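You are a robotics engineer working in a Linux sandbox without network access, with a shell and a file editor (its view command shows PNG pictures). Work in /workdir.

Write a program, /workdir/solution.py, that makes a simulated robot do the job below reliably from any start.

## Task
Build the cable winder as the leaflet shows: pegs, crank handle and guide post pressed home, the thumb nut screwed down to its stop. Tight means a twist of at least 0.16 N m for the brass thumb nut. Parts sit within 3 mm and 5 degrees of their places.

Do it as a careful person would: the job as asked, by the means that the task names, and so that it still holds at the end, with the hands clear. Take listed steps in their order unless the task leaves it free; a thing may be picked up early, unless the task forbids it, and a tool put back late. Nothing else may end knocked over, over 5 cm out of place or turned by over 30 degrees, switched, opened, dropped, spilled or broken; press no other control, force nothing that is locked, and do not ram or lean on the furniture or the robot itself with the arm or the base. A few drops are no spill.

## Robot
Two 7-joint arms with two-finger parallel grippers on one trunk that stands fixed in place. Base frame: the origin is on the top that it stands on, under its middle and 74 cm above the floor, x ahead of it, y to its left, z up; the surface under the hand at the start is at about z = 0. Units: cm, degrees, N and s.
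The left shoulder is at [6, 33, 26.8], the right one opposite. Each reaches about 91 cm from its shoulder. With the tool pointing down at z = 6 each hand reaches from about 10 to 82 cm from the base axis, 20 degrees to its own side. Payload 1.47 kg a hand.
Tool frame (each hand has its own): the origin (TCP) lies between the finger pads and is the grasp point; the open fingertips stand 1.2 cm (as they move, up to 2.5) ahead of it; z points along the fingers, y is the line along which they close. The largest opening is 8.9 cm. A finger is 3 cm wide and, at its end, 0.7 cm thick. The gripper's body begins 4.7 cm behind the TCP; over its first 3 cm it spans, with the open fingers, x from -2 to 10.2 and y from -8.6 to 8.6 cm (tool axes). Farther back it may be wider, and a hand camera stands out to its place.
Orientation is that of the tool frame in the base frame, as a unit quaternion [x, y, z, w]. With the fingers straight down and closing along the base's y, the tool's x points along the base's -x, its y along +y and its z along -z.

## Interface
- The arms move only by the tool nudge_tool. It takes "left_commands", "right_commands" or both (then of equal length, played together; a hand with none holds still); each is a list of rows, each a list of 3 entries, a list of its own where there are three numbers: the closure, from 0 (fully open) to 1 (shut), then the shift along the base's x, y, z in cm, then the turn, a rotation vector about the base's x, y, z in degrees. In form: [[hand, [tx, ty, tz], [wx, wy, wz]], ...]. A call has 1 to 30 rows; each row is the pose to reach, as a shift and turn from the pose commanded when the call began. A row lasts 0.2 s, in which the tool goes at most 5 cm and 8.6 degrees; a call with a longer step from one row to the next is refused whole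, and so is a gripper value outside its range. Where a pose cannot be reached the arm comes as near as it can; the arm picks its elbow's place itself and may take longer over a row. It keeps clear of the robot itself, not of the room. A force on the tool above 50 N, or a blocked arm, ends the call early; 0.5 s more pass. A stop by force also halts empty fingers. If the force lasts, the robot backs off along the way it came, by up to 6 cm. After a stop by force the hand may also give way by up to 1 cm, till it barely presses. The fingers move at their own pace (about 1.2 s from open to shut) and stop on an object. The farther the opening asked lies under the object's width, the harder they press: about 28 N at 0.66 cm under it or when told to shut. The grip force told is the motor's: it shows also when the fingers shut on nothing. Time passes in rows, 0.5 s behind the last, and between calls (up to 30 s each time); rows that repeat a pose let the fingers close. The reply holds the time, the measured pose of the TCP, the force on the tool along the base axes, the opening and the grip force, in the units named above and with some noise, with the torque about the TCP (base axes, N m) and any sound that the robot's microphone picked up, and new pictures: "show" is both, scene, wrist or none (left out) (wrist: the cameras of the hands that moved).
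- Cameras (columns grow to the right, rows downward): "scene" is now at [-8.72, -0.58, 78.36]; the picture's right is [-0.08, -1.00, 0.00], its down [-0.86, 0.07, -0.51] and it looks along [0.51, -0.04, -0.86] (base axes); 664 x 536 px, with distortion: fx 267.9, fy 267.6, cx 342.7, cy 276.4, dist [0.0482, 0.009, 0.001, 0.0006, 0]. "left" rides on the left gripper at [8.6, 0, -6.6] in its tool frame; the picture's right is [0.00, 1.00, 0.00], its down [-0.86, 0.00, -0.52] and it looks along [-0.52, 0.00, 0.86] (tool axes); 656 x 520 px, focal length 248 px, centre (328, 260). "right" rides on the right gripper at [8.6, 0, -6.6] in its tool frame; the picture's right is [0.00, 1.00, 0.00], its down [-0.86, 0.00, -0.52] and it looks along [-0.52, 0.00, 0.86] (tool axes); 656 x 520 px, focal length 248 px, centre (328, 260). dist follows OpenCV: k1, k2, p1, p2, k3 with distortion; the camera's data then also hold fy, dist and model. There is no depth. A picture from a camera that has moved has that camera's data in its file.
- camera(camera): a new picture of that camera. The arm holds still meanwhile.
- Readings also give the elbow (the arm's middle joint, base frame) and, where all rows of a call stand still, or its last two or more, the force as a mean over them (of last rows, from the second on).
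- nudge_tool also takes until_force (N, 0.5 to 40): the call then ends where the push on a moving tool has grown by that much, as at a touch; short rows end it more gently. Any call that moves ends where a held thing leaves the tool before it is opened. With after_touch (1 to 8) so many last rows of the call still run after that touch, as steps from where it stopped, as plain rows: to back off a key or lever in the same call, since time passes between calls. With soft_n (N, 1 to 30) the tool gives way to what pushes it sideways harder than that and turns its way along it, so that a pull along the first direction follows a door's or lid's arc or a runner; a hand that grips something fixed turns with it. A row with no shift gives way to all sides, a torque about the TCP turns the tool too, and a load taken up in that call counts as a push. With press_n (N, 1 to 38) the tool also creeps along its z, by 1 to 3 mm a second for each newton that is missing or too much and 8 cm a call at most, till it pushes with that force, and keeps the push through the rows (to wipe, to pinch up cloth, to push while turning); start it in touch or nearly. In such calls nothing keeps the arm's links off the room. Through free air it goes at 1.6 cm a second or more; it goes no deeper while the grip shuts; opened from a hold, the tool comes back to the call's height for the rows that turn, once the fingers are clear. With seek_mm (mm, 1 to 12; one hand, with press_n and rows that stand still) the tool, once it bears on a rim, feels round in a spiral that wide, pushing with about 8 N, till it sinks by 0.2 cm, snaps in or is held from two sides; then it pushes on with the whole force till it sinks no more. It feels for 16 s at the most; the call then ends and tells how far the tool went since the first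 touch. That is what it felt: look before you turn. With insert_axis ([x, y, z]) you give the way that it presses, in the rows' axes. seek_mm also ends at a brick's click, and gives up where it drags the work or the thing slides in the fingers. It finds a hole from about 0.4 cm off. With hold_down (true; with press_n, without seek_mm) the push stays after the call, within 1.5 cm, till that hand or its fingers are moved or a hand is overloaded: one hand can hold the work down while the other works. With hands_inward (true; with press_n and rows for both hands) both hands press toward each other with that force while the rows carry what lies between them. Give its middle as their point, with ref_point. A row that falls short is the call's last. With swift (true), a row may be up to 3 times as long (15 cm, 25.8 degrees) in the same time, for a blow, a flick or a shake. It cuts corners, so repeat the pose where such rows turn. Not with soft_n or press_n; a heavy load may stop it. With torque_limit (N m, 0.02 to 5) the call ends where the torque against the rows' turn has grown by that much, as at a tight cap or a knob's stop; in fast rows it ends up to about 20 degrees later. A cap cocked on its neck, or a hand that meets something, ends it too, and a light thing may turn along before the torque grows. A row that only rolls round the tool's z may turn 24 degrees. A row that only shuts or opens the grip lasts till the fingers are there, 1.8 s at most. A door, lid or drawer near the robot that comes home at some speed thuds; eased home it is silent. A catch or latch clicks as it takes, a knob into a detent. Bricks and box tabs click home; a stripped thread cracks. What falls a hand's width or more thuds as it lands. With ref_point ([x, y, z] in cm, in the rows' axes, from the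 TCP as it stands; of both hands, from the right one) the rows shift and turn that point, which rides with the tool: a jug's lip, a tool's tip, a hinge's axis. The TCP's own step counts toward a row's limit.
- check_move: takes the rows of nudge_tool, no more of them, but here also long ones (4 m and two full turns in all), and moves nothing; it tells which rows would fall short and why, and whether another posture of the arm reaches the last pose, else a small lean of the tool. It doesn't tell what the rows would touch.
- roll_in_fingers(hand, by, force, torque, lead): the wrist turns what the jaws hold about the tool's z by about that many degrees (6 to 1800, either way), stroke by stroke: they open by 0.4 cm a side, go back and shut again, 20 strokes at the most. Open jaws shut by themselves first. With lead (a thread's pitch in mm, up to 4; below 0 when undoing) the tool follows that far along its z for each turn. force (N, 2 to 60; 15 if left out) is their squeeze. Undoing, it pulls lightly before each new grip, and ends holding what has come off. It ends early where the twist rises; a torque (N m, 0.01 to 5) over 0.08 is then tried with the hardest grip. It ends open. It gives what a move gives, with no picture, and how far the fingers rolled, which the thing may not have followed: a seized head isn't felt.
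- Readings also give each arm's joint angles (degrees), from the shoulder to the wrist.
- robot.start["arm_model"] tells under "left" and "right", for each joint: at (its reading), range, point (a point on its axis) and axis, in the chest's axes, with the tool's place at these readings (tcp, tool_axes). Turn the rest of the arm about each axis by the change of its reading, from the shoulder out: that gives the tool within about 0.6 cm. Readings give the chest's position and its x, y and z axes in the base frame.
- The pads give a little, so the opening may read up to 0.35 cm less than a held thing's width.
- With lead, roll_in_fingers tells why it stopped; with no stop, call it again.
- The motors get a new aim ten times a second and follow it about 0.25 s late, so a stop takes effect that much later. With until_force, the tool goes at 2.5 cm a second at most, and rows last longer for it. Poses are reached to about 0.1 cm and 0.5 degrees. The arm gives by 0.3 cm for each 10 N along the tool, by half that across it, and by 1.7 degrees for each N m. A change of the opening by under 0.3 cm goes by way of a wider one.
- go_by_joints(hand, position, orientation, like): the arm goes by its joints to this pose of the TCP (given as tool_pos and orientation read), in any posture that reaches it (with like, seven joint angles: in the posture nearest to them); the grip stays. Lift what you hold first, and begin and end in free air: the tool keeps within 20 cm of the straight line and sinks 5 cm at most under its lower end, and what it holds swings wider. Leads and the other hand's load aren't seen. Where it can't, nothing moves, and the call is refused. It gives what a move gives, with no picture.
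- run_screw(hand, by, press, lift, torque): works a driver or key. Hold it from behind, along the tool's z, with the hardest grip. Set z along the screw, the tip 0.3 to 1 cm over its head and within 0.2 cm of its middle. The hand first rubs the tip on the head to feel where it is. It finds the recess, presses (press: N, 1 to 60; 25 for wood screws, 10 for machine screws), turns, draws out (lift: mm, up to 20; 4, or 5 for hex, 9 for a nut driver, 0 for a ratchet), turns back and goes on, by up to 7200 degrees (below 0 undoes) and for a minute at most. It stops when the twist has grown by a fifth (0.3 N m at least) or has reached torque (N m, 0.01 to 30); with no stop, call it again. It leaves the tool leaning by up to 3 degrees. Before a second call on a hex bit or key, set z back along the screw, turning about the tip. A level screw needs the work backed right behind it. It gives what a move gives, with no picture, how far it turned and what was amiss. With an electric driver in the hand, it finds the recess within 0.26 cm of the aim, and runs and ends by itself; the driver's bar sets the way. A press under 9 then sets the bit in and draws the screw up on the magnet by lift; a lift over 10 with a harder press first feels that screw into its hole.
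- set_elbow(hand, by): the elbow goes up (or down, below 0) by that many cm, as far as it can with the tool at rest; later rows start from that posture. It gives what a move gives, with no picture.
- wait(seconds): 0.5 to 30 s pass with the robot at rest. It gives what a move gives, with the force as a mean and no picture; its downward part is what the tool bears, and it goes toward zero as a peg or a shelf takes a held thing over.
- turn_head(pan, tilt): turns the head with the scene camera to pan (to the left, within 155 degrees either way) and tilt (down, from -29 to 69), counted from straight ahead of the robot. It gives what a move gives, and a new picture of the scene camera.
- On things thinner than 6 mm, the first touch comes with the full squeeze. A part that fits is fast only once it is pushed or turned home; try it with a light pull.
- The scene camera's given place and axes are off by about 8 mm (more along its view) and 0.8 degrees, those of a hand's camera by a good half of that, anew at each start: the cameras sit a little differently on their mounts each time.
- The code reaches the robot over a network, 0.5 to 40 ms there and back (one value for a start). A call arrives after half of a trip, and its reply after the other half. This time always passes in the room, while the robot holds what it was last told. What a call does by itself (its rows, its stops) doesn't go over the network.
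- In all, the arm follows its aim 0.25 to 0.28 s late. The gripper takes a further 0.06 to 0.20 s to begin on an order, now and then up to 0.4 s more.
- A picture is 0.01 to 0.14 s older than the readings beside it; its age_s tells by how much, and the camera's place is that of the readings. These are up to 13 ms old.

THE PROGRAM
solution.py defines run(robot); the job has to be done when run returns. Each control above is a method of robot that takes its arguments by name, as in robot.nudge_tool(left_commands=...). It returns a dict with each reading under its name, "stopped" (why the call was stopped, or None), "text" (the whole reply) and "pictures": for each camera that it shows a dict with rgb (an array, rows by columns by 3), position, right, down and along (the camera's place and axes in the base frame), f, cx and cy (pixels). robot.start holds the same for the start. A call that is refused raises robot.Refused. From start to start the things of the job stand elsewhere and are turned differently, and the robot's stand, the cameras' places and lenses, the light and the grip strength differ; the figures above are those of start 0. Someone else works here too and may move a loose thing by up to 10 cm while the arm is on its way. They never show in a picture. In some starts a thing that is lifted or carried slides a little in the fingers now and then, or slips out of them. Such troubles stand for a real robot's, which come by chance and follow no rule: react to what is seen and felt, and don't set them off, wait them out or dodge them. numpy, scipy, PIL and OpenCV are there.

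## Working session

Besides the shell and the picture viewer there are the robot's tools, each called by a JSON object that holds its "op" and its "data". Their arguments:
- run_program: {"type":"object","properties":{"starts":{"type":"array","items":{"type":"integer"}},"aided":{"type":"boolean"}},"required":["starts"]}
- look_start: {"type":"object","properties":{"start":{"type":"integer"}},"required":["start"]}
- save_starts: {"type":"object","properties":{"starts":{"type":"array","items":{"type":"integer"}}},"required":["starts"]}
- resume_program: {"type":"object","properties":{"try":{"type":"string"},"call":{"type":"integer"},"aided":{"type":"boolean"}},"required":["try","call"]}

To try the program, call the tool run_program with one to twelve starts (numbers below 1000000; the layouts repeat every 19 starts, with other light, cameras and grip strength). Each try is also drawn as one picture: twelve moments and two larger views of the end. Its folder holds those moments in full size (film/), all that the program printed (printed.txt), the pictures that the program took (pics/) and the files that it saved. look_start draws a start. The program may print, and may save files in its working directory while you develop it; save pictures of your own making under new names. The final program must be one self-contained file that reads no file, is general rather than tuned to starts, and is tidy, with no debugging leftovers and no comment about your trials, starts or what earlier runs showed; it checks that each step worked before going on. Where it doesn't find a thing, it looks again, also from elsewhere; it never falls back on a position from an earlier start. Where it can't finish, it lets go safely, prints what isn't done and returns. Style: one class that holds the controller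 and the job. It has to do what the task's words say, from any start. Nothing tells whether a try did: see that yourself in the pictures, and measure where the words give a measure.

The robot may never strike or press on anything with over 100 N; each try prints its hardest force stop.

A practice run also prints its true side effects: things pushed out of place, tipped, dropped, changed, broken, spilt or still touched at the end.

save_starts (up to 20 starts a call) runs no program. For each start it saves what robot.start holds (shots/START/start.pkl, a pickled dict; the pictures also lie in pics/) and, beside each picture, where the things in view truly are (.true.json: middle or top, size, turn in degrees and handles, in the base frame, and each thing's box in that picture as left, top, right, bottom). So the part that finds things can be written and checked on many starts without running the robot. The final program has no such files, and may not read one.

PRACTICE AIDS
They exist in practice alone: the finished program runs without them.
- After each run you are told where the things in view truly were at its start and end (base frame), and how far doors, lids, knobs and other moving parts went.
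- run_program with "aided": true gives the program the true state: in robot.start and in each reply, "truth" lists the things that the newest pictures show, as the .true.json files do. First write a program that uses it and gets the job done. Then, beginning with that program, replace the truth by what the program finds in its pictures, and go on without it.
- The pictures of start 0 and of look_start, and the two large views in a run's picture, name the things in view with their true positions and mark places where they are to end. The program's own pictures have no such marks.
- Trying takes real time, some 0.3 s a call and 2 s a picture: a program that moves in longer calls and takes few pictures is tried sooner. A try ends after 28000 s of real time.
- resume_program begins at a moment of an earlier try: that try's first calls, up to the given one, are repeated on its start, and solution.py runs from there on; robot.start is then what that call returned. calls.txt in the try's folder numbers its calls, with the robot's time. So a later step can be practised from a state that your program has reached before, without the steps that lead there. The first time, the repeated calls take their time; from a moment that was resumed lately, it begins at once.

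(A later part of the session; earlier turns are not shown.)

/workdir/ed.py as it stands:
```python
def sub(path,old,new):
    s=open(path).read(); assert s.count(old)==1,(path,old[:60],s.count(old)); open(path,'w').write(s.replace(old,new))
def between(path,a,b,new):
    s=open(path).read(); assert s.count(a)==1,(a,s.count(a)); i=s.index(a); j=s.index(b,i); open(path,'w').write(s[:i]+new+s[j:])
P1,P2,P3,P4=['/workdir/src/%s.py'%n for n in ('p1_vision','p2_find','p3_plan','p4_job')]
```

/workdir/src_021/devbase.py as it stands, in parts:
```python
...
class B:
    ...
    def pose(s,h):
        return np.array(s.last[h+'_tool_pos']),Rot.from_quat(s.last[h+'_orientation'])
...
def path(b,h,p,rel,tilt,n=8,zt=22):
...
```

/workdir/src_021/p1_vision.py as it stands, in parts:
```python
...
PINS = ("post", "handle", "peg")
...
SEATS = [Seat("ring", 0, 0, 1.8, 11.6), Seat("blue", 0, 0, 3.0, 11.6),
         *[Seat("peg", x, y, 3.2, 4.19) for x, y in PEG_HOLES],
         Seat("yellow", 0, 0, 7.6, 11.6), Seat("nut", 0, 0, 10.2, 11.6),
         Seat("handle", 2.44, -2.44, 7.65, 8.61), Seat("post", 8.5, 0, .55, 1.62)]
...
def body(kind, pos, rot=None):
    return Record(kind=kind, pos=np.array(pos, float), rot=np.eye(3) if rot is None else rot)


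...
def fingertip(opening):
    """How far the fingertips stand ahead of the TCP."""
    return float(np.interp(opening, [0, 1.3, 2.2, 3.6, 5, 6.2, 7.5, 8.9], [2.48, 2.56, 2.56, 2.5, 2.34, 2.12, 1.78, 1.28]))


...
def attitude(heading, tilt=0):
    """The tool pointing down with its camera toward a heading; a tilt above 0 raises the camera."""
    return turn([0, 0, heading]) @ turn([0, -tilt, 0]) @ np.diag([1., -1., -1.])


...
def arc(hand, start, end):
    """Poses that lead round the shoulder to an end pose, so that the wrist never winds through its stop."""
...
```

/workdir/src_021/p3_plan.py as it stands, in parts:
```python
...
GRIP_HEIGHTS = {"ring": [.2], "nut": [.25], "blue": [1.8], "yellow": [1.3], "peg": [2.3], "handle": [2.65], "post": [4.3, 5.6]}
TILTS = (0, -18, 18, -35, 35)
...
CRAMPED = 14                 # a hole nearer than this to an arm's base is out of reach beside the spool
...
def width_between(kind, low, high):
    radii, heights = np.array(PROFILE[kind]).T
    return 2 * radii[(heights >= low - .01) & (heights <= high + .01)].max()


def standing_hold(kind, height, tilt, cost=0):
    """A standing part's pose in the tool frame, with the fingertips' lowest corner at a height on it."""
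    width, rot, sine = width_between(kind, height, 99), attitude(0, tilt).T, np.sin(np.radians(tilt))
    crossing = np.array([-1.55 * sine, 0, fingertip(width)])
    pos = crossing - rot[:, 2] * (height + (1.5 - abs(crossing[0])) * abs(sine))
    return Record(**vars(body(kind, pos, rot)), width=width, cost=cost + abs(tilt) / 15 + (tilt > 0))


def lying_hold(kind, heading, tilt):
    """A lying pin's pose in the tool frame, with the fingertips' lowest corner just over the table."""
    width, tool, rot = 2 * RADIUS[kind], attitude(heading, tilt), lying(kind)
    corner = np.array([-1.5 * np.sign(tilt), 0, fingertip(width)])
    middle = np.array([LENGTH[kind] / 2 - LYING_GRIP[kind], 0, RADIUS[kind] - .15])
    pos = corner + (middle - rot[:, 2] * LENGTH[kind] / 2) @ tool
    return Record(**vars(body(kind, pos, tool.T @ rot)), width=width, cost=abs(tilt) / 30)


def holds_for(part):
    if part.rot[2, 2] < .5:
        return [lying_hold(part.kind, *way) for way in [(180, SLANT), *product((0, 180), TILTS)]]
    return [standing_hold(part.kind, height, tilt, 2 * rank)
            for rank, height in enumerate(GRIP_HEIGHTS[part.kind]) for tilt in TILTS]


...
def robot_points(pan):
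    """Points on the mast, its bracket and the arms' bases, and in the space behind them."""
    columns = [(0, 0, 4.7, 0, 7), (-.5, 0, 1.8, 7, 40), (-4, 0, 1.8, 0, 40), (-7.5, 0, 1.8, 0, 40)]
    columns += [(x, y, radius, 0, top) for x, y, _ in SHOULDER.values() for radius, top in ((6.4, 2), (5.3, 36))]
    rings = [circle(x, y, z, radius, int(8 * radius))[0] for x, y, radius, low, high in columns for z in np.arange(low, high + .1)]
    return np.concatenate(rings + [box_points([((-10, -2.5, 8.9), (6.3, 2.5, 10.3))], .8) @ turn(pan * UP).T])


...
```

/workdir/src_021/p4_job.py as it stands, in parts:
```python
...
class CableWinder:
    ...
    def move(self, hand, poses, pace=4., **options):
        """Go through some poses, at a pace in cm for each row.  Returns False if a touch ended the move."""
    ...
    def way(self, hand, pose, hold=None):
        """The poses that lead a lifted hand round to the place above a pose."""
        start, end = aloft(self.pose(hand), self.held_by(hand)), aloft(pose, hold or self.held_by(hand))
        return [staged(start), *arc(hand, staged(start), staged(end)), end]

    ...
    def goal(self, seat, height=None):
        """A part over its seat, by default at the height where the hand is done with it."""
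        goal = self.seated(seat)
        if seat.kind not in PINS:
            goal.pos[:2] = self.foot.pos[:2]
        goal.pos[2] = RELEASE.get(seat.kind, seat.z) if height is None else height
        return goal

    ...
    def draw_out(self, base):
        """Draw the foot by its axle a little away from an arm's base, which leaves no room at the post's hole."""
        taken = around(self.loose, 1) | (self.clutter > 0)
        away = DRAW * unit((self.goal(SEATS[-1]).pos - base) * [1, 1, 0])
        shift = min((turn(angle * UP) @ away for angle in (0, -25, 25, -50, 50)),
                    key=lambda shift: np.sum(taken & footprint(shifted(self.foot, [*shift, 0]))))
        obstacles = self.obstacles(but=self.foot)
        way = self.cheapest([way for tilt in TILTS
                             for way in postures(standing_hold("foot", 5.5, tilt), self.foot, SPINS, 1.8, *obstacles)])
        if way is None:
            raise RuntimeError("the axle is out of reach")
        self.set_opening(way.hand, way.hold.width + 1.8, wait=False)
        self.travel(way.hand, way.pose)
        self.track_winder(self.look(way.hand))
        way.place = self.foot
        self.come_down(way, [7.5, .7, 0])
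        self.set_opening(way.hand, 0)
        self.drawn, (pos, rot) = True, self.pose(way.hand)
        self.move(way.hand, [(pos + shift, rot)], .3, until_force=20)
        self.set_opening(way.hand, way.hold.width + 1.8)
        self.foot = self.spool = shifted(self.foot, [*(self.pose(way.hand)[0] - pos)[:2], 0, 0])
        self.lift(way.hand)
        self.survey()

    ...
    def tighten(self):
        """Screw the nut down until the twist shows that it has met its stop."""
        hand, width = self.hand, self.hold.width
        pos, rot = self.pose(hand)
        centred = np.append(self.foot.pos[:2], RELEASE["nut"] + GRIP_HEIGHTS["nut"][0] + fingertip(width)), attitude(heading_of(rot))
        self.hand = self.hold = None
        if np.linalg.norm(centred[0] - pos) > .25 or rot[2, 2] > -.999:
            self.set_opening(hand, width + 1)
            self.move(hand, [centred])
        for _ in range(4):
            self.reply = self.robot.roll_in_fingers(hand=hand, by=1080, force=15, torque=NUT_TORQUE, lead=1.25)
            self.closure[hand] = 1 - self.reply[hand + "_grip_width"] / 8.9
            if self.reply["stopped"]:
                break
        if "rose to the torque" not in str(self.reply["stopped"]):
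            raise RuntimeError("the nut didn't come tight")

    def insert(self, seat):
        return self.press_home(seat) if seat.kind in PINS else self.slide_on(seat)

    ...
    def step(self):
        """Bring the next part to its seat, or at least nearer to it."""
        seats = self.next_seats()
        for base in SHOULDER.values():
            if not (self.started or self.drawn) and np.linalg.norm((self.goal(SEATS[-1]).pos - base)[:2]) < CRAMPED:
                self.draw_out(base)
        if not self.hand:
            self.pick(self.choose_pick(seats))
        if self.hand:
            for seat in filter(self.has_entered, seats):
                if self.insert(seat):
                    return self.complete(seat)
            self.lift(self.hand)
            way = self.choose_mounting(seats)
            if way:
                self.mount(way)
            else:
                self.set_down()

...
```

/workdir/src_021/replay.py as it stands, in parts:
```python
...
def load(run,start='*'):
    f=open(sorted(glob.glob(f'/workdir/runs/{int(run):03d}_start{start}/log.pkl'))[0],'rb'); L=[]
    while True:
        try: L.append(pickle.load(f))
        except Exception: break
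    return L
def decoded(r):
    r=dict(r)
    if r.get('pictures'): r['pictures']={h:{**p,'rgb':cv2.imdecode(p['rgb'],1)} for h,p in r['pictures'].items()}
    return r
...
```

{"op": "run_program", "data": {"starts": [16], "aided": true}}

```text
start 16: the program ran to its end; ended at 58 s after 309 calls; force stops 0; side effects: none; picture: runs/023_start16/film.png
truly, at the start (base frame, cm): winder foot middle [16.9, 3.4, 5.8], turned 152.0 degrees; orange bearing ring middle [30.1, 1.6, 0.6], turned 88.0 degrees; blue disc middle [23.4, 23.4, 1.6], turned 171.0 degrees; yellow disc middle [38.0, 14.8, 1.3], turned -89.0 degrees; winding peg middle [8.5, -19.3, 2.7], turned -56.0 degrees; winding peg middle [38.1, -2.2, 2.7], turned -8.0 degrees; winding peg middle [42.6, -28.6, 2.7], turned 89.0 degrees; winding peg middle [13.5, -27.2, 2.7], turned 49.0 degrees; brass thumb nut middle [33.2, -6.5, 0.7], turned -126.0 degrees; red crank handle middle [37.5, -23.3, 2.7], turned -179.0 degrees; black guide post middle [34.4, -0.2, 3.6], turned -3.0 degrees; cable winder leaflet middle [55.3, -4.0, 13.3], turned -92.0 degrees; black fuse cap middle [36.5, 33.5, 1.3], turned 90.0 degrees; peg block middle [26.5, -19.5, 0.9], turned -90.0 degrees; ceramic fuse middle [37.8, 40.5, 2.0], turned 90.0 degrees; purple cell middle [42.7, 46.5, 3.5], turned 90.0 degrees
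truly, at the end (base frame, cm): winder foot middle [16.9, 3.4, 5.8], turned 152.0 degrees; orange bearing ring middle [30.1, 1.6, 0.6], turned 88.0 degrees; blue disc middle [23.4, 23.4, 1.6], turned 171.0 degrees; yellow disc middle [38.0, 14.8, 1.3], turned -89.0 degrees; winding peg middle [8.5, -19.3, 2.7], turned -56.0 degrees; winding peg middle [38.1, -2.2, 2.7], turned -8.0 degrees; winding peg middle [42.6, -28.6, 2.7], turned 89.0 degrees; winding peg middle [13.5, -27.2, 2.7], turned 49.0 degrees; brass thumb nut middle [33.2, -6.5, 0.7], turned -126.0 degrees; red crank handle middle [37.5, -23.3, 2.7], turned -179.0 degrees; black guide post middle [34.4, -0.2, 3.6], turned -3.0 degrees; peg block middle [26.5, -19.5, 0.9], turned -90.0 degrees; silver battery charger middle [34.8, 56.0, 3.4], turned 90.0 degrees; green blanking plug middle [34.8, 47.0, 2.4], turned 90.0 degrees; purple cell middle [38.9, 46.5, 3.5], turned -90.0 degrees; plug block middle [37.8, 61.0, 1.8], turned -90.0 degrees
 0.9] w 3.18 0.0 e56  
asked 9.0 got r 10.96 clock: 53.4 left_tool_pos: [29.91, 56.07, 29.94] left_orientation: [0.928, 0.372, -0.005, 0.002] left_wrist_force: [0.5, 0.3, -0.9] left_wrist_torque: [-0.02, -0.04, 0.04] left_grip_width: 8.88 left_g
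   25 t54 nudge r 1 [16.8, -34.88, 5.93] F [-0.4, -0.7, -0.7] w 3.18 0.0 e56  
asked 8.5 got r 10.96 clock: 54.1 left_tool_pos: [29.91, 56.07, 29.94] left_orientation: [0.928, 0.372, -0.005, 0.002] left_wrist_force: [0.6, -0.1, 0.3] left_wrist_torque: [-0.01, 0.01, -0.02] left_grip_width: 8.88 left_g
   26 t55 nudge r 1 [16.8, -34.88, 5.93] F [-1.1, -0.5, -0.3] w 3.18 0.0 e56 show=both  
   27 t56 nudge r 2 [20.74, -35.69, 6.05] F [0.1, 0.1, -0.4] w 3.18 0.0 e57  
   28 t58 nudge r 8 [20.88, -35.6, 17.45] F [-0.4, 0.3, 0.5] w 3.18 0.0 e54  
cpu 2
```

```bash
cd /workdir; cut -c1-700 runs/023_start16/printed.txt | grep -v "^asked" | head -90; grep "^asked" runs/023_start16/printed.txt | cut -c1-26
```

```text
   1 t5 nudge l 20 [41.47, 39.71, 28.1] F [0.1, 0.0, -0.5] w 8.88 0.1 e56  
   2 t9 nudge l 18 [29.91, 56.05, 29.95] F [0.3, 0.4, -0.2] w 8.88 0.1 e55  
   3 t13 nudge r 20 [38.32, -42.03, 31.16] F [0.4, 0.0, -0.6] w 8.86 0.1 e52  
   4 t18 nudge r 18 [30.02, -55.91, 30.1] F [0.6, -0.3, -0.3] w 8.86 0.1 e53  
6 right hand would fall short: row 25, 26, 27 (row 25: the arm would meet the robot's body; short by 0.7 cm and 0.0 degrees; no clear posture reaches the last pose from here)
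bearings (-20, 20, 38, 55)
right z 5.3 tilt    0 off    0    ok        ok        ok        ok    
right z 5.3 tilt    0 off   45    ok        ok        ok        ok    
right z 5.3 tilt    0 off   90    ok        ok        ok        ok    
right z 5.3 tilt  -10 off    0    ok        ok        ok        ok    
right z 5.3 tilt  -18 off    0  9.6+0.5y  9.6+0.3y  9.2+0.5y  8.8+0.6y
right z 5.3 tilt  -18 off   30 11.2+0.7y 10.8+0.5y 10.4+0.3y  9.6+0.4y
right z 5.3 tilt  -18 off  -30 10.8+0.3y 11.2+0.6y 11.2+0.6y 11.2+0.4y
right z 5.3 tilt  -26 off    0  8.4+0.6y  8.4+0.6y  8.4+0.7y  8.4+0.6y
right z 5.3 tilt  -35 off    0  8.4+0.7y  8.4+0.6y  8.4+0.7y  8.4+0.5y
right z 5.3 tilt  -50 off    0  8.4+0.7y  8.4+0.5y  8.4+0.6y  8.4+0.5y
right z 5.3 tilt  -65 off    0  8.4+0.5y  8.4+0.4y  8.4+0.5y  8.4+0.3y
right z 5.3 tilt   18 off  180 14.4+0.5y 14.4+0.3y 14.4+0.4y 13.6+0.7y
right z 7 tilt    0 off    0    ok        ok        ok        ok    
right z 7 tilt  -10 off    0 10.8+0.6y 10.8+0.4y    ok        ok    
right z 7 tilt  -18 off    0  9.6+0.4y  9.2+0.7y  9.2+0.5y  8.8+0.6y
right z 7 tilt  -26 off    0  8.4+0.6y  8.4+0.6y  8.4+0.7y  8.4+0.6y
right z 7 tilt  -35 off    0  8.4+0.7y  8.4+0.6y  8.4+0.7y  8.4+0.5y
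right z 7 tilt  -50 off    0  8.4+0.7y  8.4+0.5y  8.4+0.6y  8.4+0.5y
right z 7 tilt  -65 off    0  8.4+0.5y  8.4+0.4y  8.4+0.5y  8.4+0.3y
right z 9 tilt    0 off    0    ok        ok        ok        ok    
right z 9 tilt  -10 off    0 10.4+0.4y 10.4+0.5y 10.4+0.4y 10.4+0.4y
right z 9 tilt  -18 off    0  9.2+0.4y  9.2+0.5y  9.2+0.5y  9.6+0.3y
right z 9 tilt  -26 off    0  8.4+0.7y  8.4+0.6y  8.8+0.3y  8.4+0.5y
right z 9 tilt  -35 off    0  8.4+0.6y  8.4+0.6y  8.8+0.3y  8.4+0.5y
right z 9 tilt  -50 off    0  8.0+0.6y  8.0+0.5y  8.0+0.6y  8.0+0.4y
right z 9 tilt  -65 off    0  8.0+0.4y  7.6+0.7y  8.0+0.4y  7.6+0.6y
right z 11 tilt    0 off    0    ok        ok        ok        ok    
right z 11 tilt  -10 off    0 10.4+0.6y 10.4+0.6y 10.4+0.6y 10.4+0.4y
right z 11 tilt  -18 off    0  9.2+0.4y  9.2+0.5y  9.2+0.5y  9.2+0.5y
right z 11 tilt  -26 off    0  7.6+0.6y  7.6+0.7y  8.0+0.3y  8.0+0.3y
right z 11 tilt  -35 off    0    ok        ok        ok        ok    
right z 11 tilt  -50 off    0    ok        ok        ok        ok    
right z 11 tilt  -65 off    0    ok        ok        ok        ok    
left z 5.3 tilt    0 off    0    --     12.0+0.7y 12.0+0.4m 14.0+0.7m
left z 5.3 tilt    0 off   45    --     12.0+0.4y 12.0+0.4m 14.0+0.7m
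left z 5.3 tilt    0 off   90    --     15.2+0.6y 15.2+0.4y 14.8+0.4y
left z 5.3 tilt  -10 off    0    --     10.8+0.4y 10.4+0.5y 10.4+0.6m
left z 5.3 tilt  -18 off    0    --      9.2+0.7y  9.2+0.4y  8.8+0.5y
left z 5.3 tilt  -18 off   30    --     10.8+0.4y 10.0+0.7y 10.0+0.3m
left z 5.3 tilt  -18 off  -30    --     11.2+0.5y 11.2+0.5y 10.8+0.7y
left z 5.3 tilt  -26 off    0    --      8.4+0.5y  8.4+0.6y  8.4+0.4y
left z 5.3 tilt  -35 off    0    --      8.4+0.6y  8.4+0.6y  8.4+0.5y
left z 5.3 tilt  -50 off    0    --      8.4+0.5y  8.4+0.6y  8.4+0.4y
left z 5.3 tilt  -65 off    0    --      8.4+0.4y  8.4+0.4y  8.0+0.7y
left z 5.3 tilt   18 off  180    --     14.0+0.6y 14.0+0.4y 13.6+0.5y
left z 7 tilt    0 off    0    --     12.0+0.7y 12.0+0.4m 14.0+0.7m
left z 7 tilt  -10 off    0    --     10.8+0.4y 10.4+0.5y 10.8+0.6m
left z 7 tilt  -18 off    0    --      9.2+0.7y  9.2+0.4y  8.8+0.5y
left z 7 tilt  -26 off    0    --      8.4+0.5y  8.4+0.6y  8.4+0.4y
left z 7 tilt  -35 off    0    --      8.4+0.6y  8.4+0.6y  8.4+0.5y
left z 7 tilt  -50 off    0    --      8.4+0.5y  8.4+0.6y  8.4+0.4y
left z 7 tilt  -65 off    0    --      8.4+0.4y  8.4+0.4y  8.0+0.7y
left z 9 tilt    0 off    0    --     12.0+0.4m 12.0+0.5m 14.4+0.4m
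left z 9 tilt  -10 off    0    --     10.4+0.4m 10.0+0.6m 11.2+0.6m
left z 9 tilt  -18 off    0    --      9.2+0.3m  8.8+0.5m  8.8+0.7m
left z 9 tilt  -26 off    0    --      8.4+0.6y  8.4+0.6y  8.4+0.4y
left z 9 tilt  -35 off    0    --      8.4+0.6y  8.4+0.6y  8.4+0.4y
left z 9 tilt  -50 off    0    --      8.0+0.5y  8.0+0.6y  8.0+0.5y
left z 9 tilt  -65 off    0    --      8.0+0.3y  8.0+0.4y  7.6+0.6y
left z 11 tilt    0 off    0    --     12.0+0.4m 12.4+0.5m 14.4+0.4m
left z 11 tilt  -10 off    0    --     10.4+0.5m 10.8+0.5m 12.8+0.7m
left z 11 tilt  -18 off    0    --      8.8+0.7m  9.2+0.6m 11.6+0.4m
left z 11 tilt  -26 off    0    --      7.6+0.5m  7.6+0.5m  9.6+0.5m
left z 11 tilt  -35 off    0    --        ok        ok      7.6+0.4m
left z 11 tilt  -50 off    0    --        ok        ok        ok    
left z 11 tilt  -65 off    0    --        ok        ok        ok    
   5 t31 nudge r 3 [30.02, -55.91, 30.08] F [-0.2, 0.4, 0.3] w 0.0 20.4 e53  
   6 t32 nudge r 3 [30.02, -55.91, 30.09] F [0.3, -0.5, 0.4] w 0.0 20.1 e53  
op 0 10.4+0.6y 10.4+0.7y 10.4+0.4y 10.0+0.4y
   7 t34 nudge r 3 [30.02, -55.91, 30.08] F [0.6, -0.1, -0.6] w 1.98 0.1 e53  
   8 t35 nudge r 3 [30.02, -55.91, 30.08] F [0.2, 0.7, 0.2] w 1.98 0.1 e53  
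op 2 10.4+0.7y 10.8+0.3y 10.4+0.5y 10.0+0.6y
   9 t37 nudge r 3 [30.03, -55.93, 30.18] F [0.4, 0.3, -0.9] w 6.01 0.0 e53  
   10 t38 nudge r 3 [30.03, -55.93, 30.18] F [-0.6, 0.3, 0.3] w 6.01 0.1 e53  
op 6 10.0+0.3y 10.0+0.4y 10.0+0.3y  9.6+0.5y
   11 t40 nudge r 3 [30.03, -55.93, 30.17] F [-0.6, -0.5, -0.4] w 8.89 0.1 e53  
   12 t41 nudge r 3 [30.03, -55.93, 30.17] F [-0.2, 0.2, -0.2] w 8.89 0.1 e53  
op 8.9  8.4+0.7y  8.8+0.3y  8.8+0.3y  8.4+0.5y
   13 t43 nudge r 3 [30.03, -55.93, 30.16] F [-0.2, -0.1, 0.4] w 3.18 0.0 e53  
   14 t46 nudge r 10 [20.79, -35.71, 17.36] F [0.7, -0.1, -0.1] w 3.18 0.0 e54  
   15 t47 nudge r 3 [20.65, -35.52, 6.09] F [0.2, 0.2, 0.7] w 3.18 0.1 e57  
   16 t47 nudge r 1 [18.74, -35.33, 5.89] F [0.6, 0.1, 0.7] w 3.18 0.0 e56  
   17 t48 nudge r 1 [18.34, -35.11, 6.09] F [0.0, 0.2, 0.1] w 3.18 0.0 e56  
   18 t49 nudge r 1 [17.86, -35.1, 6.06] F [-0.4, -0.7, 0.3] w 3.18 0.1 e56  
asked 13.0 got r 12.95 clo
asked 12.5 got r 12.52 clo
asked 12.0 got r 12.04 clo
asked 11.5 got r 11.47 clo
asked 11.0 got r 11.07 clo
asked 10.5 got r 10.95 clo
asked 10.0 got r 10.96 clo
asked 9.5 got r 10.96 cloc
asked 9.0 got r 10.96 cloc
asked 8.5 got r 10.96 cloc
```

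```bash
cd /workdir; cat > t24.py <<'E'
import sys,re; sys.path.insert(0,'src')
from replay import *
for s in (5,24):
    L=load(21,s)
    for i,(n,k,r) in enumerate(L):
        if k.get('until_force')==20:
            print(s,i,[np.round(x[1],2).tolist() for x in (k.get('right_commands') or k.get('left_commands'))][:6]); print(L[i-1][2]['text'][:1200]); print(r['text'][:1500])
E
python3 t24.py; head -50 runs/021_start5/calls.txt | tail -12
```

```text
5 46 [[0.26, -0.09, 0.0], [0.53, -0.19, 0.0], [0.79, -0.28, 0.0], [1.05, -0.38, 0.0], [1.32, -0.47, 0.0], [1.58, -0.56, 0.0]]
clock: 101.4
left_tool_pos: [29.93, 55.95, 29.98]
left_orientation: [0.926, 0.377, -0.002, -0.002]
left_wrist_force: [-0.5, 0.0, -0.1]
left_mean force: [-0.05, -0.08, 0.1]
left_wrist_torque: [0.03, -0.04, -0.01]
left_grip_width: 0.48
left_grip_force: 0.0
left_joint angles: [34.4, -58.1, -49.2, 128.5, -40.4, 96.2, 42.0]
left_elbow: [-10.71, 49.27, 45.31]
right_tool_pos: [23.42, -36.34, 8.31]
right_orientation: [0.852, -0.5, -0.135, -0.079]
right_wrist_force: [1.7, 2.6, -1.0]
right_mean force: [1.55, 1.42, 0.16]
right_wrist_torque: [0.01, -0.01, -0.03]
right_grip_width: 0.81
right_grip_force: 28.3
right_joint angles: [-38.3, -36.8, 17.9, 172.2, 24.2, 60.9, 20.4]
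right_elbow: [-3.86, -23.1, 53.13]
right joints allow a turn about the tool's z of: [180.0, -270.0]
chest position: [-0.0, 0.0, 26.82]
chest axes: [[1.0, 0.0, 0.0], [0.0, 1.0, 0.0], [0.0, 0.0, 1.0]]
head pan, tilt: [-52.2, 61.3]
clock: 103.0
left_tool_pos: [29.93, 55.95, 29.98]
left_orientation: [0.926, 0.377, -0.002, -0.002]
left_wrist_force: [0.2, -0.5, -0.5]
left_wrist_torque: [0.0, 0.0, -0.02]
left_grip_width: 0.48
left_grip_force: 0.0
left_joint angles: [34.3, -58.1, -49.2, 128.5, -40.4, 96.2, 42.0]
left_elbow: [-10.71, 49.27, 45.31]
right_tool_pos: [23.67, -36.45, 8.24]
right_orientation: [0.853, -0.498, -0.137, -0.082]
right_wrist_force: [6.7, -1.3, -1.3]
right_wrist_torque: [-0.1, -0.21, 0.0]
right_grip_width: 0.81
right_grip_force: 28.4
right_joint angles: [-38.4, -35.5, 17.5, 171.6, 24.0, 60.5, 20.0]
right_elbow: [-3.07, -23.58, 53.83]
right joints allow a turn about the tool's z of: [180.0, -270.0]
chest position: [-0.0, 0.0, 26.82]
chest axes: [[1.0, 0.0, -0.0001], [0.0, 1.0, 0.0001], [0.0001, -0.0001, 1.0]]
head pan, tilt: [-52.2, 61.3]
stopped in row 5 (right hand): the force on the tool changed by as much as was asked; the commanded pose now lies on the row's line, as far along as the tool got
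24 46 [[0.28, -0.1, 0.0], [0.56, -0.21, 0.0], [0.84, -0.31, 0.0], [1.13, -0.42, 0.0], [1.41, -0.52, 0.0], [1.69, -0.62, 0.0]]
clock: 99.6
left_tool_pos: [29.78, 56.01, 30.0]
left_orientation: [0.926, 0.377, 0.002, -0.002]
left_wrist_force: [-0.2, -0.4, -0.4]
left_mean force: [-0.1, 0.2, -0.03]
left_wrist_torque: [0.02, 0.0, 0.0]
left_grip_width: 0.6
left_grip_force: 0.0
left_joint angles: [25.9, -51.4, -46.9, 129.7, -35.1, 90.6, 36.0]
left_elbow: [-11.13, 45.47, 47.78]
right_tool_pos: [23.52, -36.49, 8.26]
right_orientation: [0.854, -0.497, -0.135, -0.08]
right_wrist_force: [2.0, 2.1, -0.6]
right_mean force: [1.84, 1.33, -0.07]
right_wrist_torque: [0.04, -0.04, -0.02]
right_grip_width: 0.79
right_grip_force: 24.0
right_joint angles: [-39.6, -36.5, 19.2, 171.9, 24.8, 60.9, 19.3]
right_elbow: [-3.4, -23.23, 53.4]
right joints allow a turn about the tool's z of: [180.0, -270.0]
chest position: [-0.01, -0.01, 26.8]
chest axes: [[1.0, 0.0, 0.0], [0.0, 1.0, 0.0], [0.0, 0.0, 1.0]]
head pan, tilt: [-44.3, 54.8]
clock: 101.0
left_tool_pos: [29.78, 56.01, 30.0]
left_orientation: [0.926, 0.377, 0.002, -0.002]
left_wrist_force: [-0.5, 0.1, 0.3]
left_wrist_torque: [0.0, -0.01, 0.01]
left_grip_width: 0.6
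left_grip_force: 0.1
left_joint angles: [25.9, -51.4, -46.9, 129.7, -35.1, 90.6, 36.0]
left_elbow: [-11.13, 45.47, 47.78]
right_tool_pos: [23.75, -36.56, 8.2]
right_orientation: [0.854, -0.497, -0.137, -0.078]
right_wrist_force: [5.8, -2.0, -0.1]
right_wrist_torque: [-0.03, -0.12, 0.01]
right_grip_width: 0.79
right_grip_force: 24.1
right_joint angles: [-39.6, -35.3, 19.3, 171.3, 24.6, 60.4, 19.6]
right_elbow: [-2.75, -23.5, 53.51]
right joints allow a turn about the tool's z of: [180.0, -270.0]
chest position: [-0.01, -0.01, 26.8]
chest axes: [[1.0, 0.0, 0.0], [0.0, 1.0, 0.0001], [0.0, -0.0001, 1.0]]
head pan, tilt: [-44.3, 54.8]
stopped in row 5 (right hand): the force on the tool changed by as much as was asked; the commanded pose now lies on the row's line, as far along as the tool got
39 90.9 s check_move
40 93.7 s nudge_tool
41 94.4 s nudge_tool
42 95.7 s nudge_tool
43 98.9 s nudge_tool
44 99.7 s nudge_tool
45 101.4 s nudge_tool
46 103.0 s nudge_tool
47 104.9 s nudge_tool
48 106.8 s nudge_tool
49 106.8 s check_move
50 111.3 s nudge_tool
```

```bash
cd /workdir; cat > /tmp/e1.py <<'E'
from ed import *
between(P3,'def standing_hold(','def lying_hold(','''def standing_hold(kind, height, tilt, cost=0, inset=0):
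    """A standing part's pose in the tool frame, with the fingertips' lowest corner at a height on it.

    Its axis runs through the middle of the pads, or by an inset nearer to their higher corner.
    """
    width, rot, sine = width_between(kind, height, 99), attitude(0, tilt).T, abs(np.sin(np.radians(tilt)))
    from_corner = 1.5 - 1.55 * sine + inset
    crossing = np.array([np.sign(tilt) * (from_corner - 1.5), 0, fingertip(width)])
    pos = crossing - rot[:, 2] * (height + from_corner * sine)
    return Record(**vars(body(kind, pos, rot)), width=width, cost=cost + abs(tilt) / 15 + (tilt > 0))


''')
sub(P3,'''    return [standing_hold(part.kind, height, tilt, 2 * rank)
            for rank, height in enumerate(GRIP_HEIGHTS[part.kind]) for tilt in TILTS]
''','''    heights = GRIP_HEIGHTS[part.kind]
    holds = [standing_hold(part.kind, height, tilt, 2 * rank) for rank, height in enumerate(heights) for tilt in TILTS]
    if part.kind in PINS:
        holds.append(standing_hold(part.kind, heights[0] - 1, -35, cost=5, inset=1.25))
    return holds
''')
sub(P3,'((6.4, 2), (5.3, 36))','((7.9, 8), (5.3, 36))')
sub(P3,'''"""Points on the mast, its bracket and the arms' bases, and in the space behind them."""''','''"""Points on the mast and its bracket, in the space behind it, and on the room that the arms' bases claim."""''')
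sub(P4,"self.move(way.hand, [(pos + shift, rot)], .3, until_force=20)","self.move(way.hand, [(pos + shift, rot)], .3)")
sub(P4,'''            if not (self.started or self.drawn) and np.linalg.norm((self.goal(SEATS[-1]).pos - base)[:2]) < CRAMPED:
''','''            cramped = np.linalg.norm((self.goal(SEATS[-1]).pos - base)[:2]) < CRAMPED
            if cramped and not (self.drawn or self.hand) and len(self.done) < 2:
''')
sub(P4,'''        if "rose to the torque" not in str(self.reply["stopped"]):
            raise RuntimeError("the nut didn't come tight")
''','''        tight = "rose to the torque" in str(self.reply["stopped"])
        self.move(hand, arc(hand, self.pose(hand), centred))
        if not tight:
            raise RuntimeError("the nut didn't come tight")
''')
E
python3 /tmp/e1.py 2>&1 || PYTHONPATH=/workdir python3 /tmp/e1.py; python3 t17.py 16 | tail -8; for s in 15 34; do grep -n "Trouble" -B7 -A1 runs/021_start$s/printed.txt | cut -c1-250; done
```

```text
   peg    at  42.6 -28.6 right tilt   0 swing   83 cost  0.0 hc 0.0 -> swing   77 cost  0.7 spin -90 9.6s
   peg    at  38.1  -2.2 right tilt   0 swing  -89 cost  0.0 hc 0.0 -> swing  -94 cost  0.9 spin -135 8.7s
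   peg    at   8.4 -19.3 left  tilt   0 swing   27 cost  0.0 hc 0.0 -> swing  -48 cost  0.8 spin -210 5.9s
   peg    at  13.5 -27.2 left  tilt -35 swing  111 cost  1.8 hc 7.3 -> swing  106 cost  4.5 spin 225 2.4s
   yellow at  38.0  14.8 left  tilt -18 swing   75 cost  0.0 hc 1.2 -> swing   -6 cost  0.1 spin 0 2.5s
   nut    at  33.2  -6.5 left  tilt   0 swing   85 cost  0.0 hc 0.0 -> swing   84 cost  0.0 spin 195 1.6s
   handle at  37.5 -23.3 right tilt   0 swing   28 cost  0.0 hc 0.0 -> swing   34 cost  0.6 spin 270 2.4s
   post   at  34.4  -0.2 right tilt   0 swing   86 cost  0.0 hc 0.0 -> swing   85 cost  0.0 spin -120 5.4s
159-   135 t276 nudge l 1 [14.11, -15.44, 4.92] F [0.4, -0.4, -0.2] w 3.17 0.0 e52 until_force=6  
160-   136 t278 nudge l 3 [14.12, -15.43, 4.9] F [0.4, 0.0, 0.1] w 1.39 20.1 e52  
161-   137 t279 nudge l 1 [14.12, -15.43, 4.9] F [0.1, -0.4, 0.1] w 1.39 20.3 e52 show=wrist  
162-  * track_hold peg [-0.03 -0.04  4.9 ] [ 0.01 -0.   -1.  ] first 0.79 best 0.79 TRUE [-0.05 -0.01  2.2 ] tilt 0/0 err [ 0.03 -0.04  0.06] ['0.79/84']
163-   138 t281 nudge l 10 [14.03, -15.47, 19.13] F [0.7, 0.3, 0.0] w 0.57 0.1 e55  thud
164-MOUNT left peg at [29.33  4.65  3.2 ] tilt 0 swing 51 cost 1.0
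165-   140 t282 nudge l 12 [14.21, -15.47, 19.13] F [1.4, 0.9, 0.5] w 0.57 0.0 e55 stopped in row 1 (left hand): the held thing left the tool; the comman 
166:Trouble: the left hand was stopped in row 1 (left hand): the held thing left the tool; the commanded pose is now the measured one.
167-RECOVER 
--
550-PICK right post at [ 7.92 -5.    0.  ] tilt 0 swing 19 cost 0.0
551-   467 t855 nudge r 16 [7.92, -5.0, 17.41] F [-0.3, 0.5, -0.6] w 3.54 0.1 e52  
552-   468 t856 nudge r 1 [7.96, -4.97, 17.44] F [0.0, -0.6, 0.4] w 3.54 0.2 e52 show=wrist  
553-  * track_part [ 7.96 -4.98  0.  ] ['0.56'] ['0.56/97']
554-   469 t859 nudge r 5 [7.98, -4.98, 10.94] F [0.6, 0.6, 0.1] w 3.54 0.0 e54 until_force=6  
555-   470 t860 nudge r 1 [7.99, -4.97, 10.97] F [0.0, 1.4, 0.1] w 3.54 0.1 e54 show=wrist  
556-  * track_part failed ['0.26/105']
557:Trouble: the post isn't where it was.
558-RECOVER 
146-  * is_seated ('peg', True, array([-0.02, -0.  ,  0.08, -0.  ])) ['0.84/87']
147-The peg is mounted.
148-  * complete [26.24  4.45] -88.9 spool -90.7 ['0.84/87']
149-PICK left peg at [ 14.12 -15.44   0.  ] tilt 0 swing 50 cost 0.0
150-   128 t238 nudge l 14 [14.15, -15.35, 17.55] F [0.7, -1.0, 0.0] w 3.19 0.1 e55  
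151-   129 t239 nudge l 1 [14.17, -15.34, 17.53] F [-0.4, 0.5, -0.6] w 3.19 0.0 e55 show=wrist  
152-  * track_part failed ['0.39/91']
153:Trouble: the peg isn't where it was.
154-RECOVER 
--
439-PICK right post at [ 7.91 -4.95  0.  ] tilt 0 swing 19 cost 0.0
440-   364 t734 nudge r 16 [8.14, -4.98, 17.28] F [-0.3, -0.3, -0.2] w 3.52 0.1 e53  
441-   365 t734 nudge r 1 [8.19, -4.98, 17.33] F [-0.7, 0.5, 0.8] w 3.52 0.1 e53 show=wrist  
442-  * track_part [ 7.94 -5.03  0.  ] ['0.75'] ['0.75/98']
443-   366 t738 nudge r 5 [7.67, -5.02, 10.9] F [-0.6, 0.7, -0.4] w 3.52 0.0 e54 until_force=6  
444-   367 t738 nudge r 1 [7.68, -5.0, 10.94] F [-0.3, -0.1, -0.2] w 3.52 0.1 e54 show=wrist  
445-  * track_part failed ['0.37/108']
446:Trouble: the post isn't where it was.
447-RECOVER 
```

```bash
cd /workdir; cat src/rl.py; cat > t25.py <<'E'
import sys; sys.path.insert(0,'src')
from replay import *
from rl import *
ims=[]
for s,c in ((15,470),(15,468),(34,129),(34,367)):
    L=load(21,s); r=decoded(L[c][2]); h=list(r['pictures'])[0]; im=r['pictures'][h]['rgb']
    ims.append(im)
out=np.vstack([np.hstack(ims[:2]),np.hstack(ims[2:])]); cv2.imwrite('v/a.png',out[...,::-1])
E
python3 t25.py; grep -n "isn't where" -A75 runs/021_start15/printed.txt | grep -v "nudge\|check" | cut -c1-200 | head -30
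```

```text
import pickle, numpy as np, glob
from scipy.spatial.transform import Rotation as Rot
def load(run,start='*'):
    f=open(glob.glob(f'/workdir/runs/{int(run):03d}_start{start}/log.pkl')[0],'rb'); L=[]
    while True:
        try: L.append(pickle.load(f))
        except Exception: break
    return L
import cv2
def sheet(ims,path,cols=3,scale=1):
    ims=[cv2.resize(im,None,fx=scale,fy=scale,interpolation=cv2.INTER_CUBIC if scale>1 else cv2.INTER_AREA) if scale!=1 else im for im in ims]
    h=max(i.shape[0] for i in ims); w=max(i.shape[1] for i in ims)
    W=np.zeros((h*((len(ims)+cols-1)//cols),w*cols,3),np.uint8)
    for i,im in enumerate(ims): W[h*(i//cols):h*(i//cols)+im.shape[0],w*(i%cols):w*(i%cols)+im.shape[1]]=im
    cv2.imwrite(path,W[:,:,::-1])
def pic(L,i,h=None):
    P=L[i][2]['pictures']; return P[h] if h else list(P.values())[0]
def overlay(V,view,things,half=None,at=None,zoom=4,others=()):
    im=(255*(view.rgb/255.)**0.75).astype(np.uint8)
    if at is None:
        t=things[0]; h=max(z for r,z in V.PROFILE.get(t.kind,[(0,1)]))
        at=V.project(view,(t.pos+t.rot[:,2]*h/2)[None])[0]
    if half is None:
        s=V.visible_edges(view,things[0])[1]
        if len(s): at=(s.min(0)+s.max(0))/2; half=int(np.max(s.max(0)-s.min(0))/2+12)
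        else: half=50
    N=480; z=N/(2*half)
    M=np.array([[z,0,N/2-z*at[0]],[0,z,N/2-z*at[1]]])
    out=cv2.warpAffine(im,M,(N,N),flags=cv2.INTER_CUBIC)
    for t in things:
        for s in V.visible_edges(view,t,others)[1]:
            q=M@[s[0],s[1],1]; cv2.circle(out,(int(q[0]*16),int(q[1]*16)),20,(255,0,255) if t.kind not in('handle',) else (0,255,0),-1,cv2.LINE_AA,4)
    return out
557:Trouble: the post isn't where it was.
558-RECOVER 
561-SURVEY 
579-  * is_seated ('post', False, array([-0.01,  0.  ,  0.5 ,  0.  ])) ['0.12/511']
580-  * take_stock missing []; block[ 26.52 -19.48  -0.  ] post[ 7.92 -4.99  0.  ] ['0.88/570']
581-PICK left post at [ 7.92 -4.99  0.  ] tilt 0 swing 12 cost 0.0
584-  * track_part [ 7.94 -4.91  0.  ] ['0.98'] ['0.98/97']
587-  * track_part [ 7.96 -4.95  0.  ] ['0.89'] ['0.89/109']
593-  * track_hold post [-0.06  0.02  6.92] [ 0.   -0.01 -1.  ] first 0.85 best 0.85 TRUE [0.03 0.01 3.32] tilt 1/0 err [-0.08 -0.02  0.05] ['0.85/118']
595-MOUNT left post at [26.4  -3.88  0.55] tilt 0 swing -13 cost 0.1
598-  * track_hold post [-0.07  0.05  6.93] [ 0.   -0.01 -1.  ] first 0.81 best 0.81 TRUE [-0.03 -0.02  3.35] tilt 0/0 err [-0.02  0.03  0.03] ['0.81/118']
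599-  * track_winder [26.33  4.7 ] -89.5 spool [ 0.02 -0.06] -89.7 ['0.88/386']
603-  * track_hold post [-0.08  0.03  6.91] [ 0.01 -0.01 -1.  ] first 0.86 best 0.86 TRUE [-0.04  0.05  3.36] tilt 0/0 err [-0.02 -0.07  0.  ] ['0.86/108']
604-  * track_winder [26.35  4.75] -89.5 spool [ 0.04 -0.05] -88.4 ['0.77/230']
614-  * is_seated ('post', True, array([ 0.  ,  0.  , -0.05,  0.  ])) ['0.85/93']
615-The post is mounted.
616-  * complete [26.34  4.71] -89.5 spool -89.4 ['0.85/93']
617-FINISH 
618-RECOVER 
623-The cable winder is built.
624-cpu 98
625-                                                                                                                                                                                                    
```

View /workdir/v/a.png

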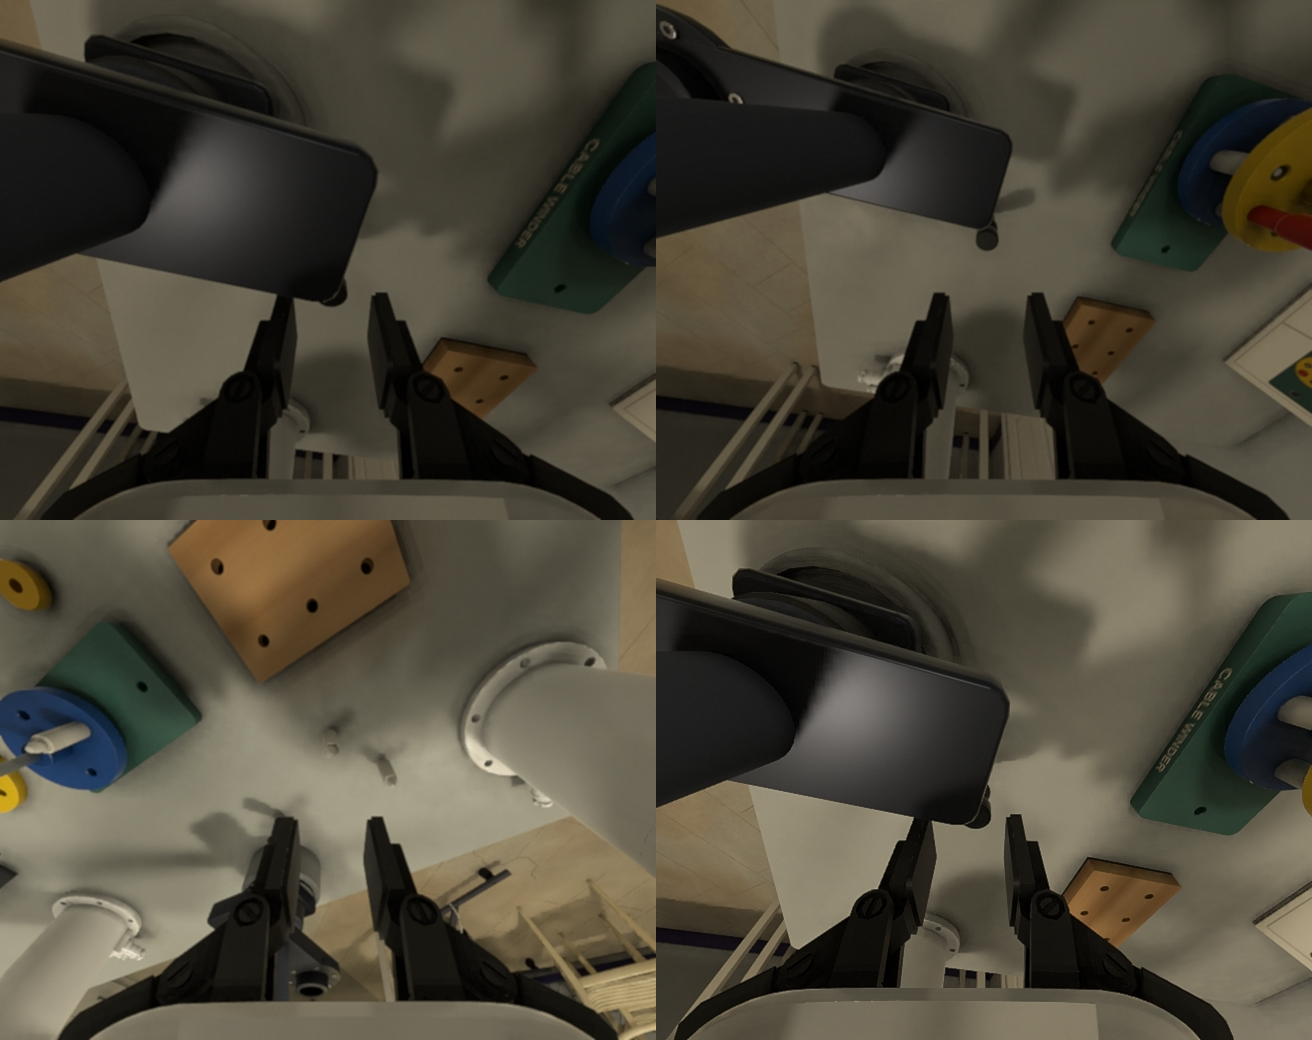

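```bash
cd /workdir; cat runs/019_*/printed.txt runs/021_*/printed.txt | grep "\* track_part" | grep -v failed | grep -o "'[01]\.[0-9]*/" | tr -d "'/" | sort | awk '{b=int($1*10); c[b]++} END{for(k in c) print k/10, c[k]}' | sort; grep "track_part failed" runs/01[6-9]_*/printed.txt runs/021_*/printed.txt | cut -c1-140; echo; grep -h "^Trouble" runs/019_*/printed.txt runs/021_*/printed.txt | cut -c1-90 | sort | uniq -c | sort -rn
```

```text
0.2 1
0.3 4
0.4 4
0.5 18
0.6 56
0.7 113
0.8 197
0.9 164
1 3
runs/018_start3/printed.txt:  * track_part failed ['0.08/85']
runs/021_start15/printed.txt:  * track_part failed ['0.26/105']
runs/021_start22/printed.txt:  * track_part failed ['0.03/290']
runs/021_start34/printed.txt:  * track_part failed ['0.39/91']
runs/021_start34/printed.txt:  * track_part failed ['0.37/108']

     21 Trouble: the left hand fell short.
     12 Trouble: no peg is found within reach.
      6 Trouble: the left hand was stopped in row 10 (left hand): the held thing left the tool; th
      3 Trouble: the right hand was stopped in row 9 (right hand): the held thing left the tool; t
      3 Trouble: the peg isn't in the fingers.
      2 Trouble: there is no free spot for the post.
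      2 Trouble: the right hand was stopped in row 8 (right hand): the held thing left the tool; t
      2 Trouble: the post isn't where it was.
      2 Trouble: the post isn't in the fingers.
      2 Trouble: the blue isn't in the fingers.
      1 Trouble: the yellow isn't where it was.
      1 Trouble: the yellow isn't in the fingers.
      1 Trouble: the winder isn't where it was.
      1 Trouble: the right hand was stopped in row 15 (right hand): the held thing left the tool; 
      1 Trouble: the right hand was stopped in row 10 (right hand): the held thing left the tool; 
      1 Trouble: the post isn't seen at its seat.
      1 Trouble: the peg isn't where it was.
      1 Trouble: the peg isn't seen at its seat.
      1 Trouble: the peg doesn't go in.
      1 Trouble: the left hand was stopped in row 7 (left hand): the held thing left the tool; the
      1 Trouble: the left hand was stopped in row 1 (left hand): the held thing left the tool; the
      1 Trouble: the handle isn't seen at its seat.
```

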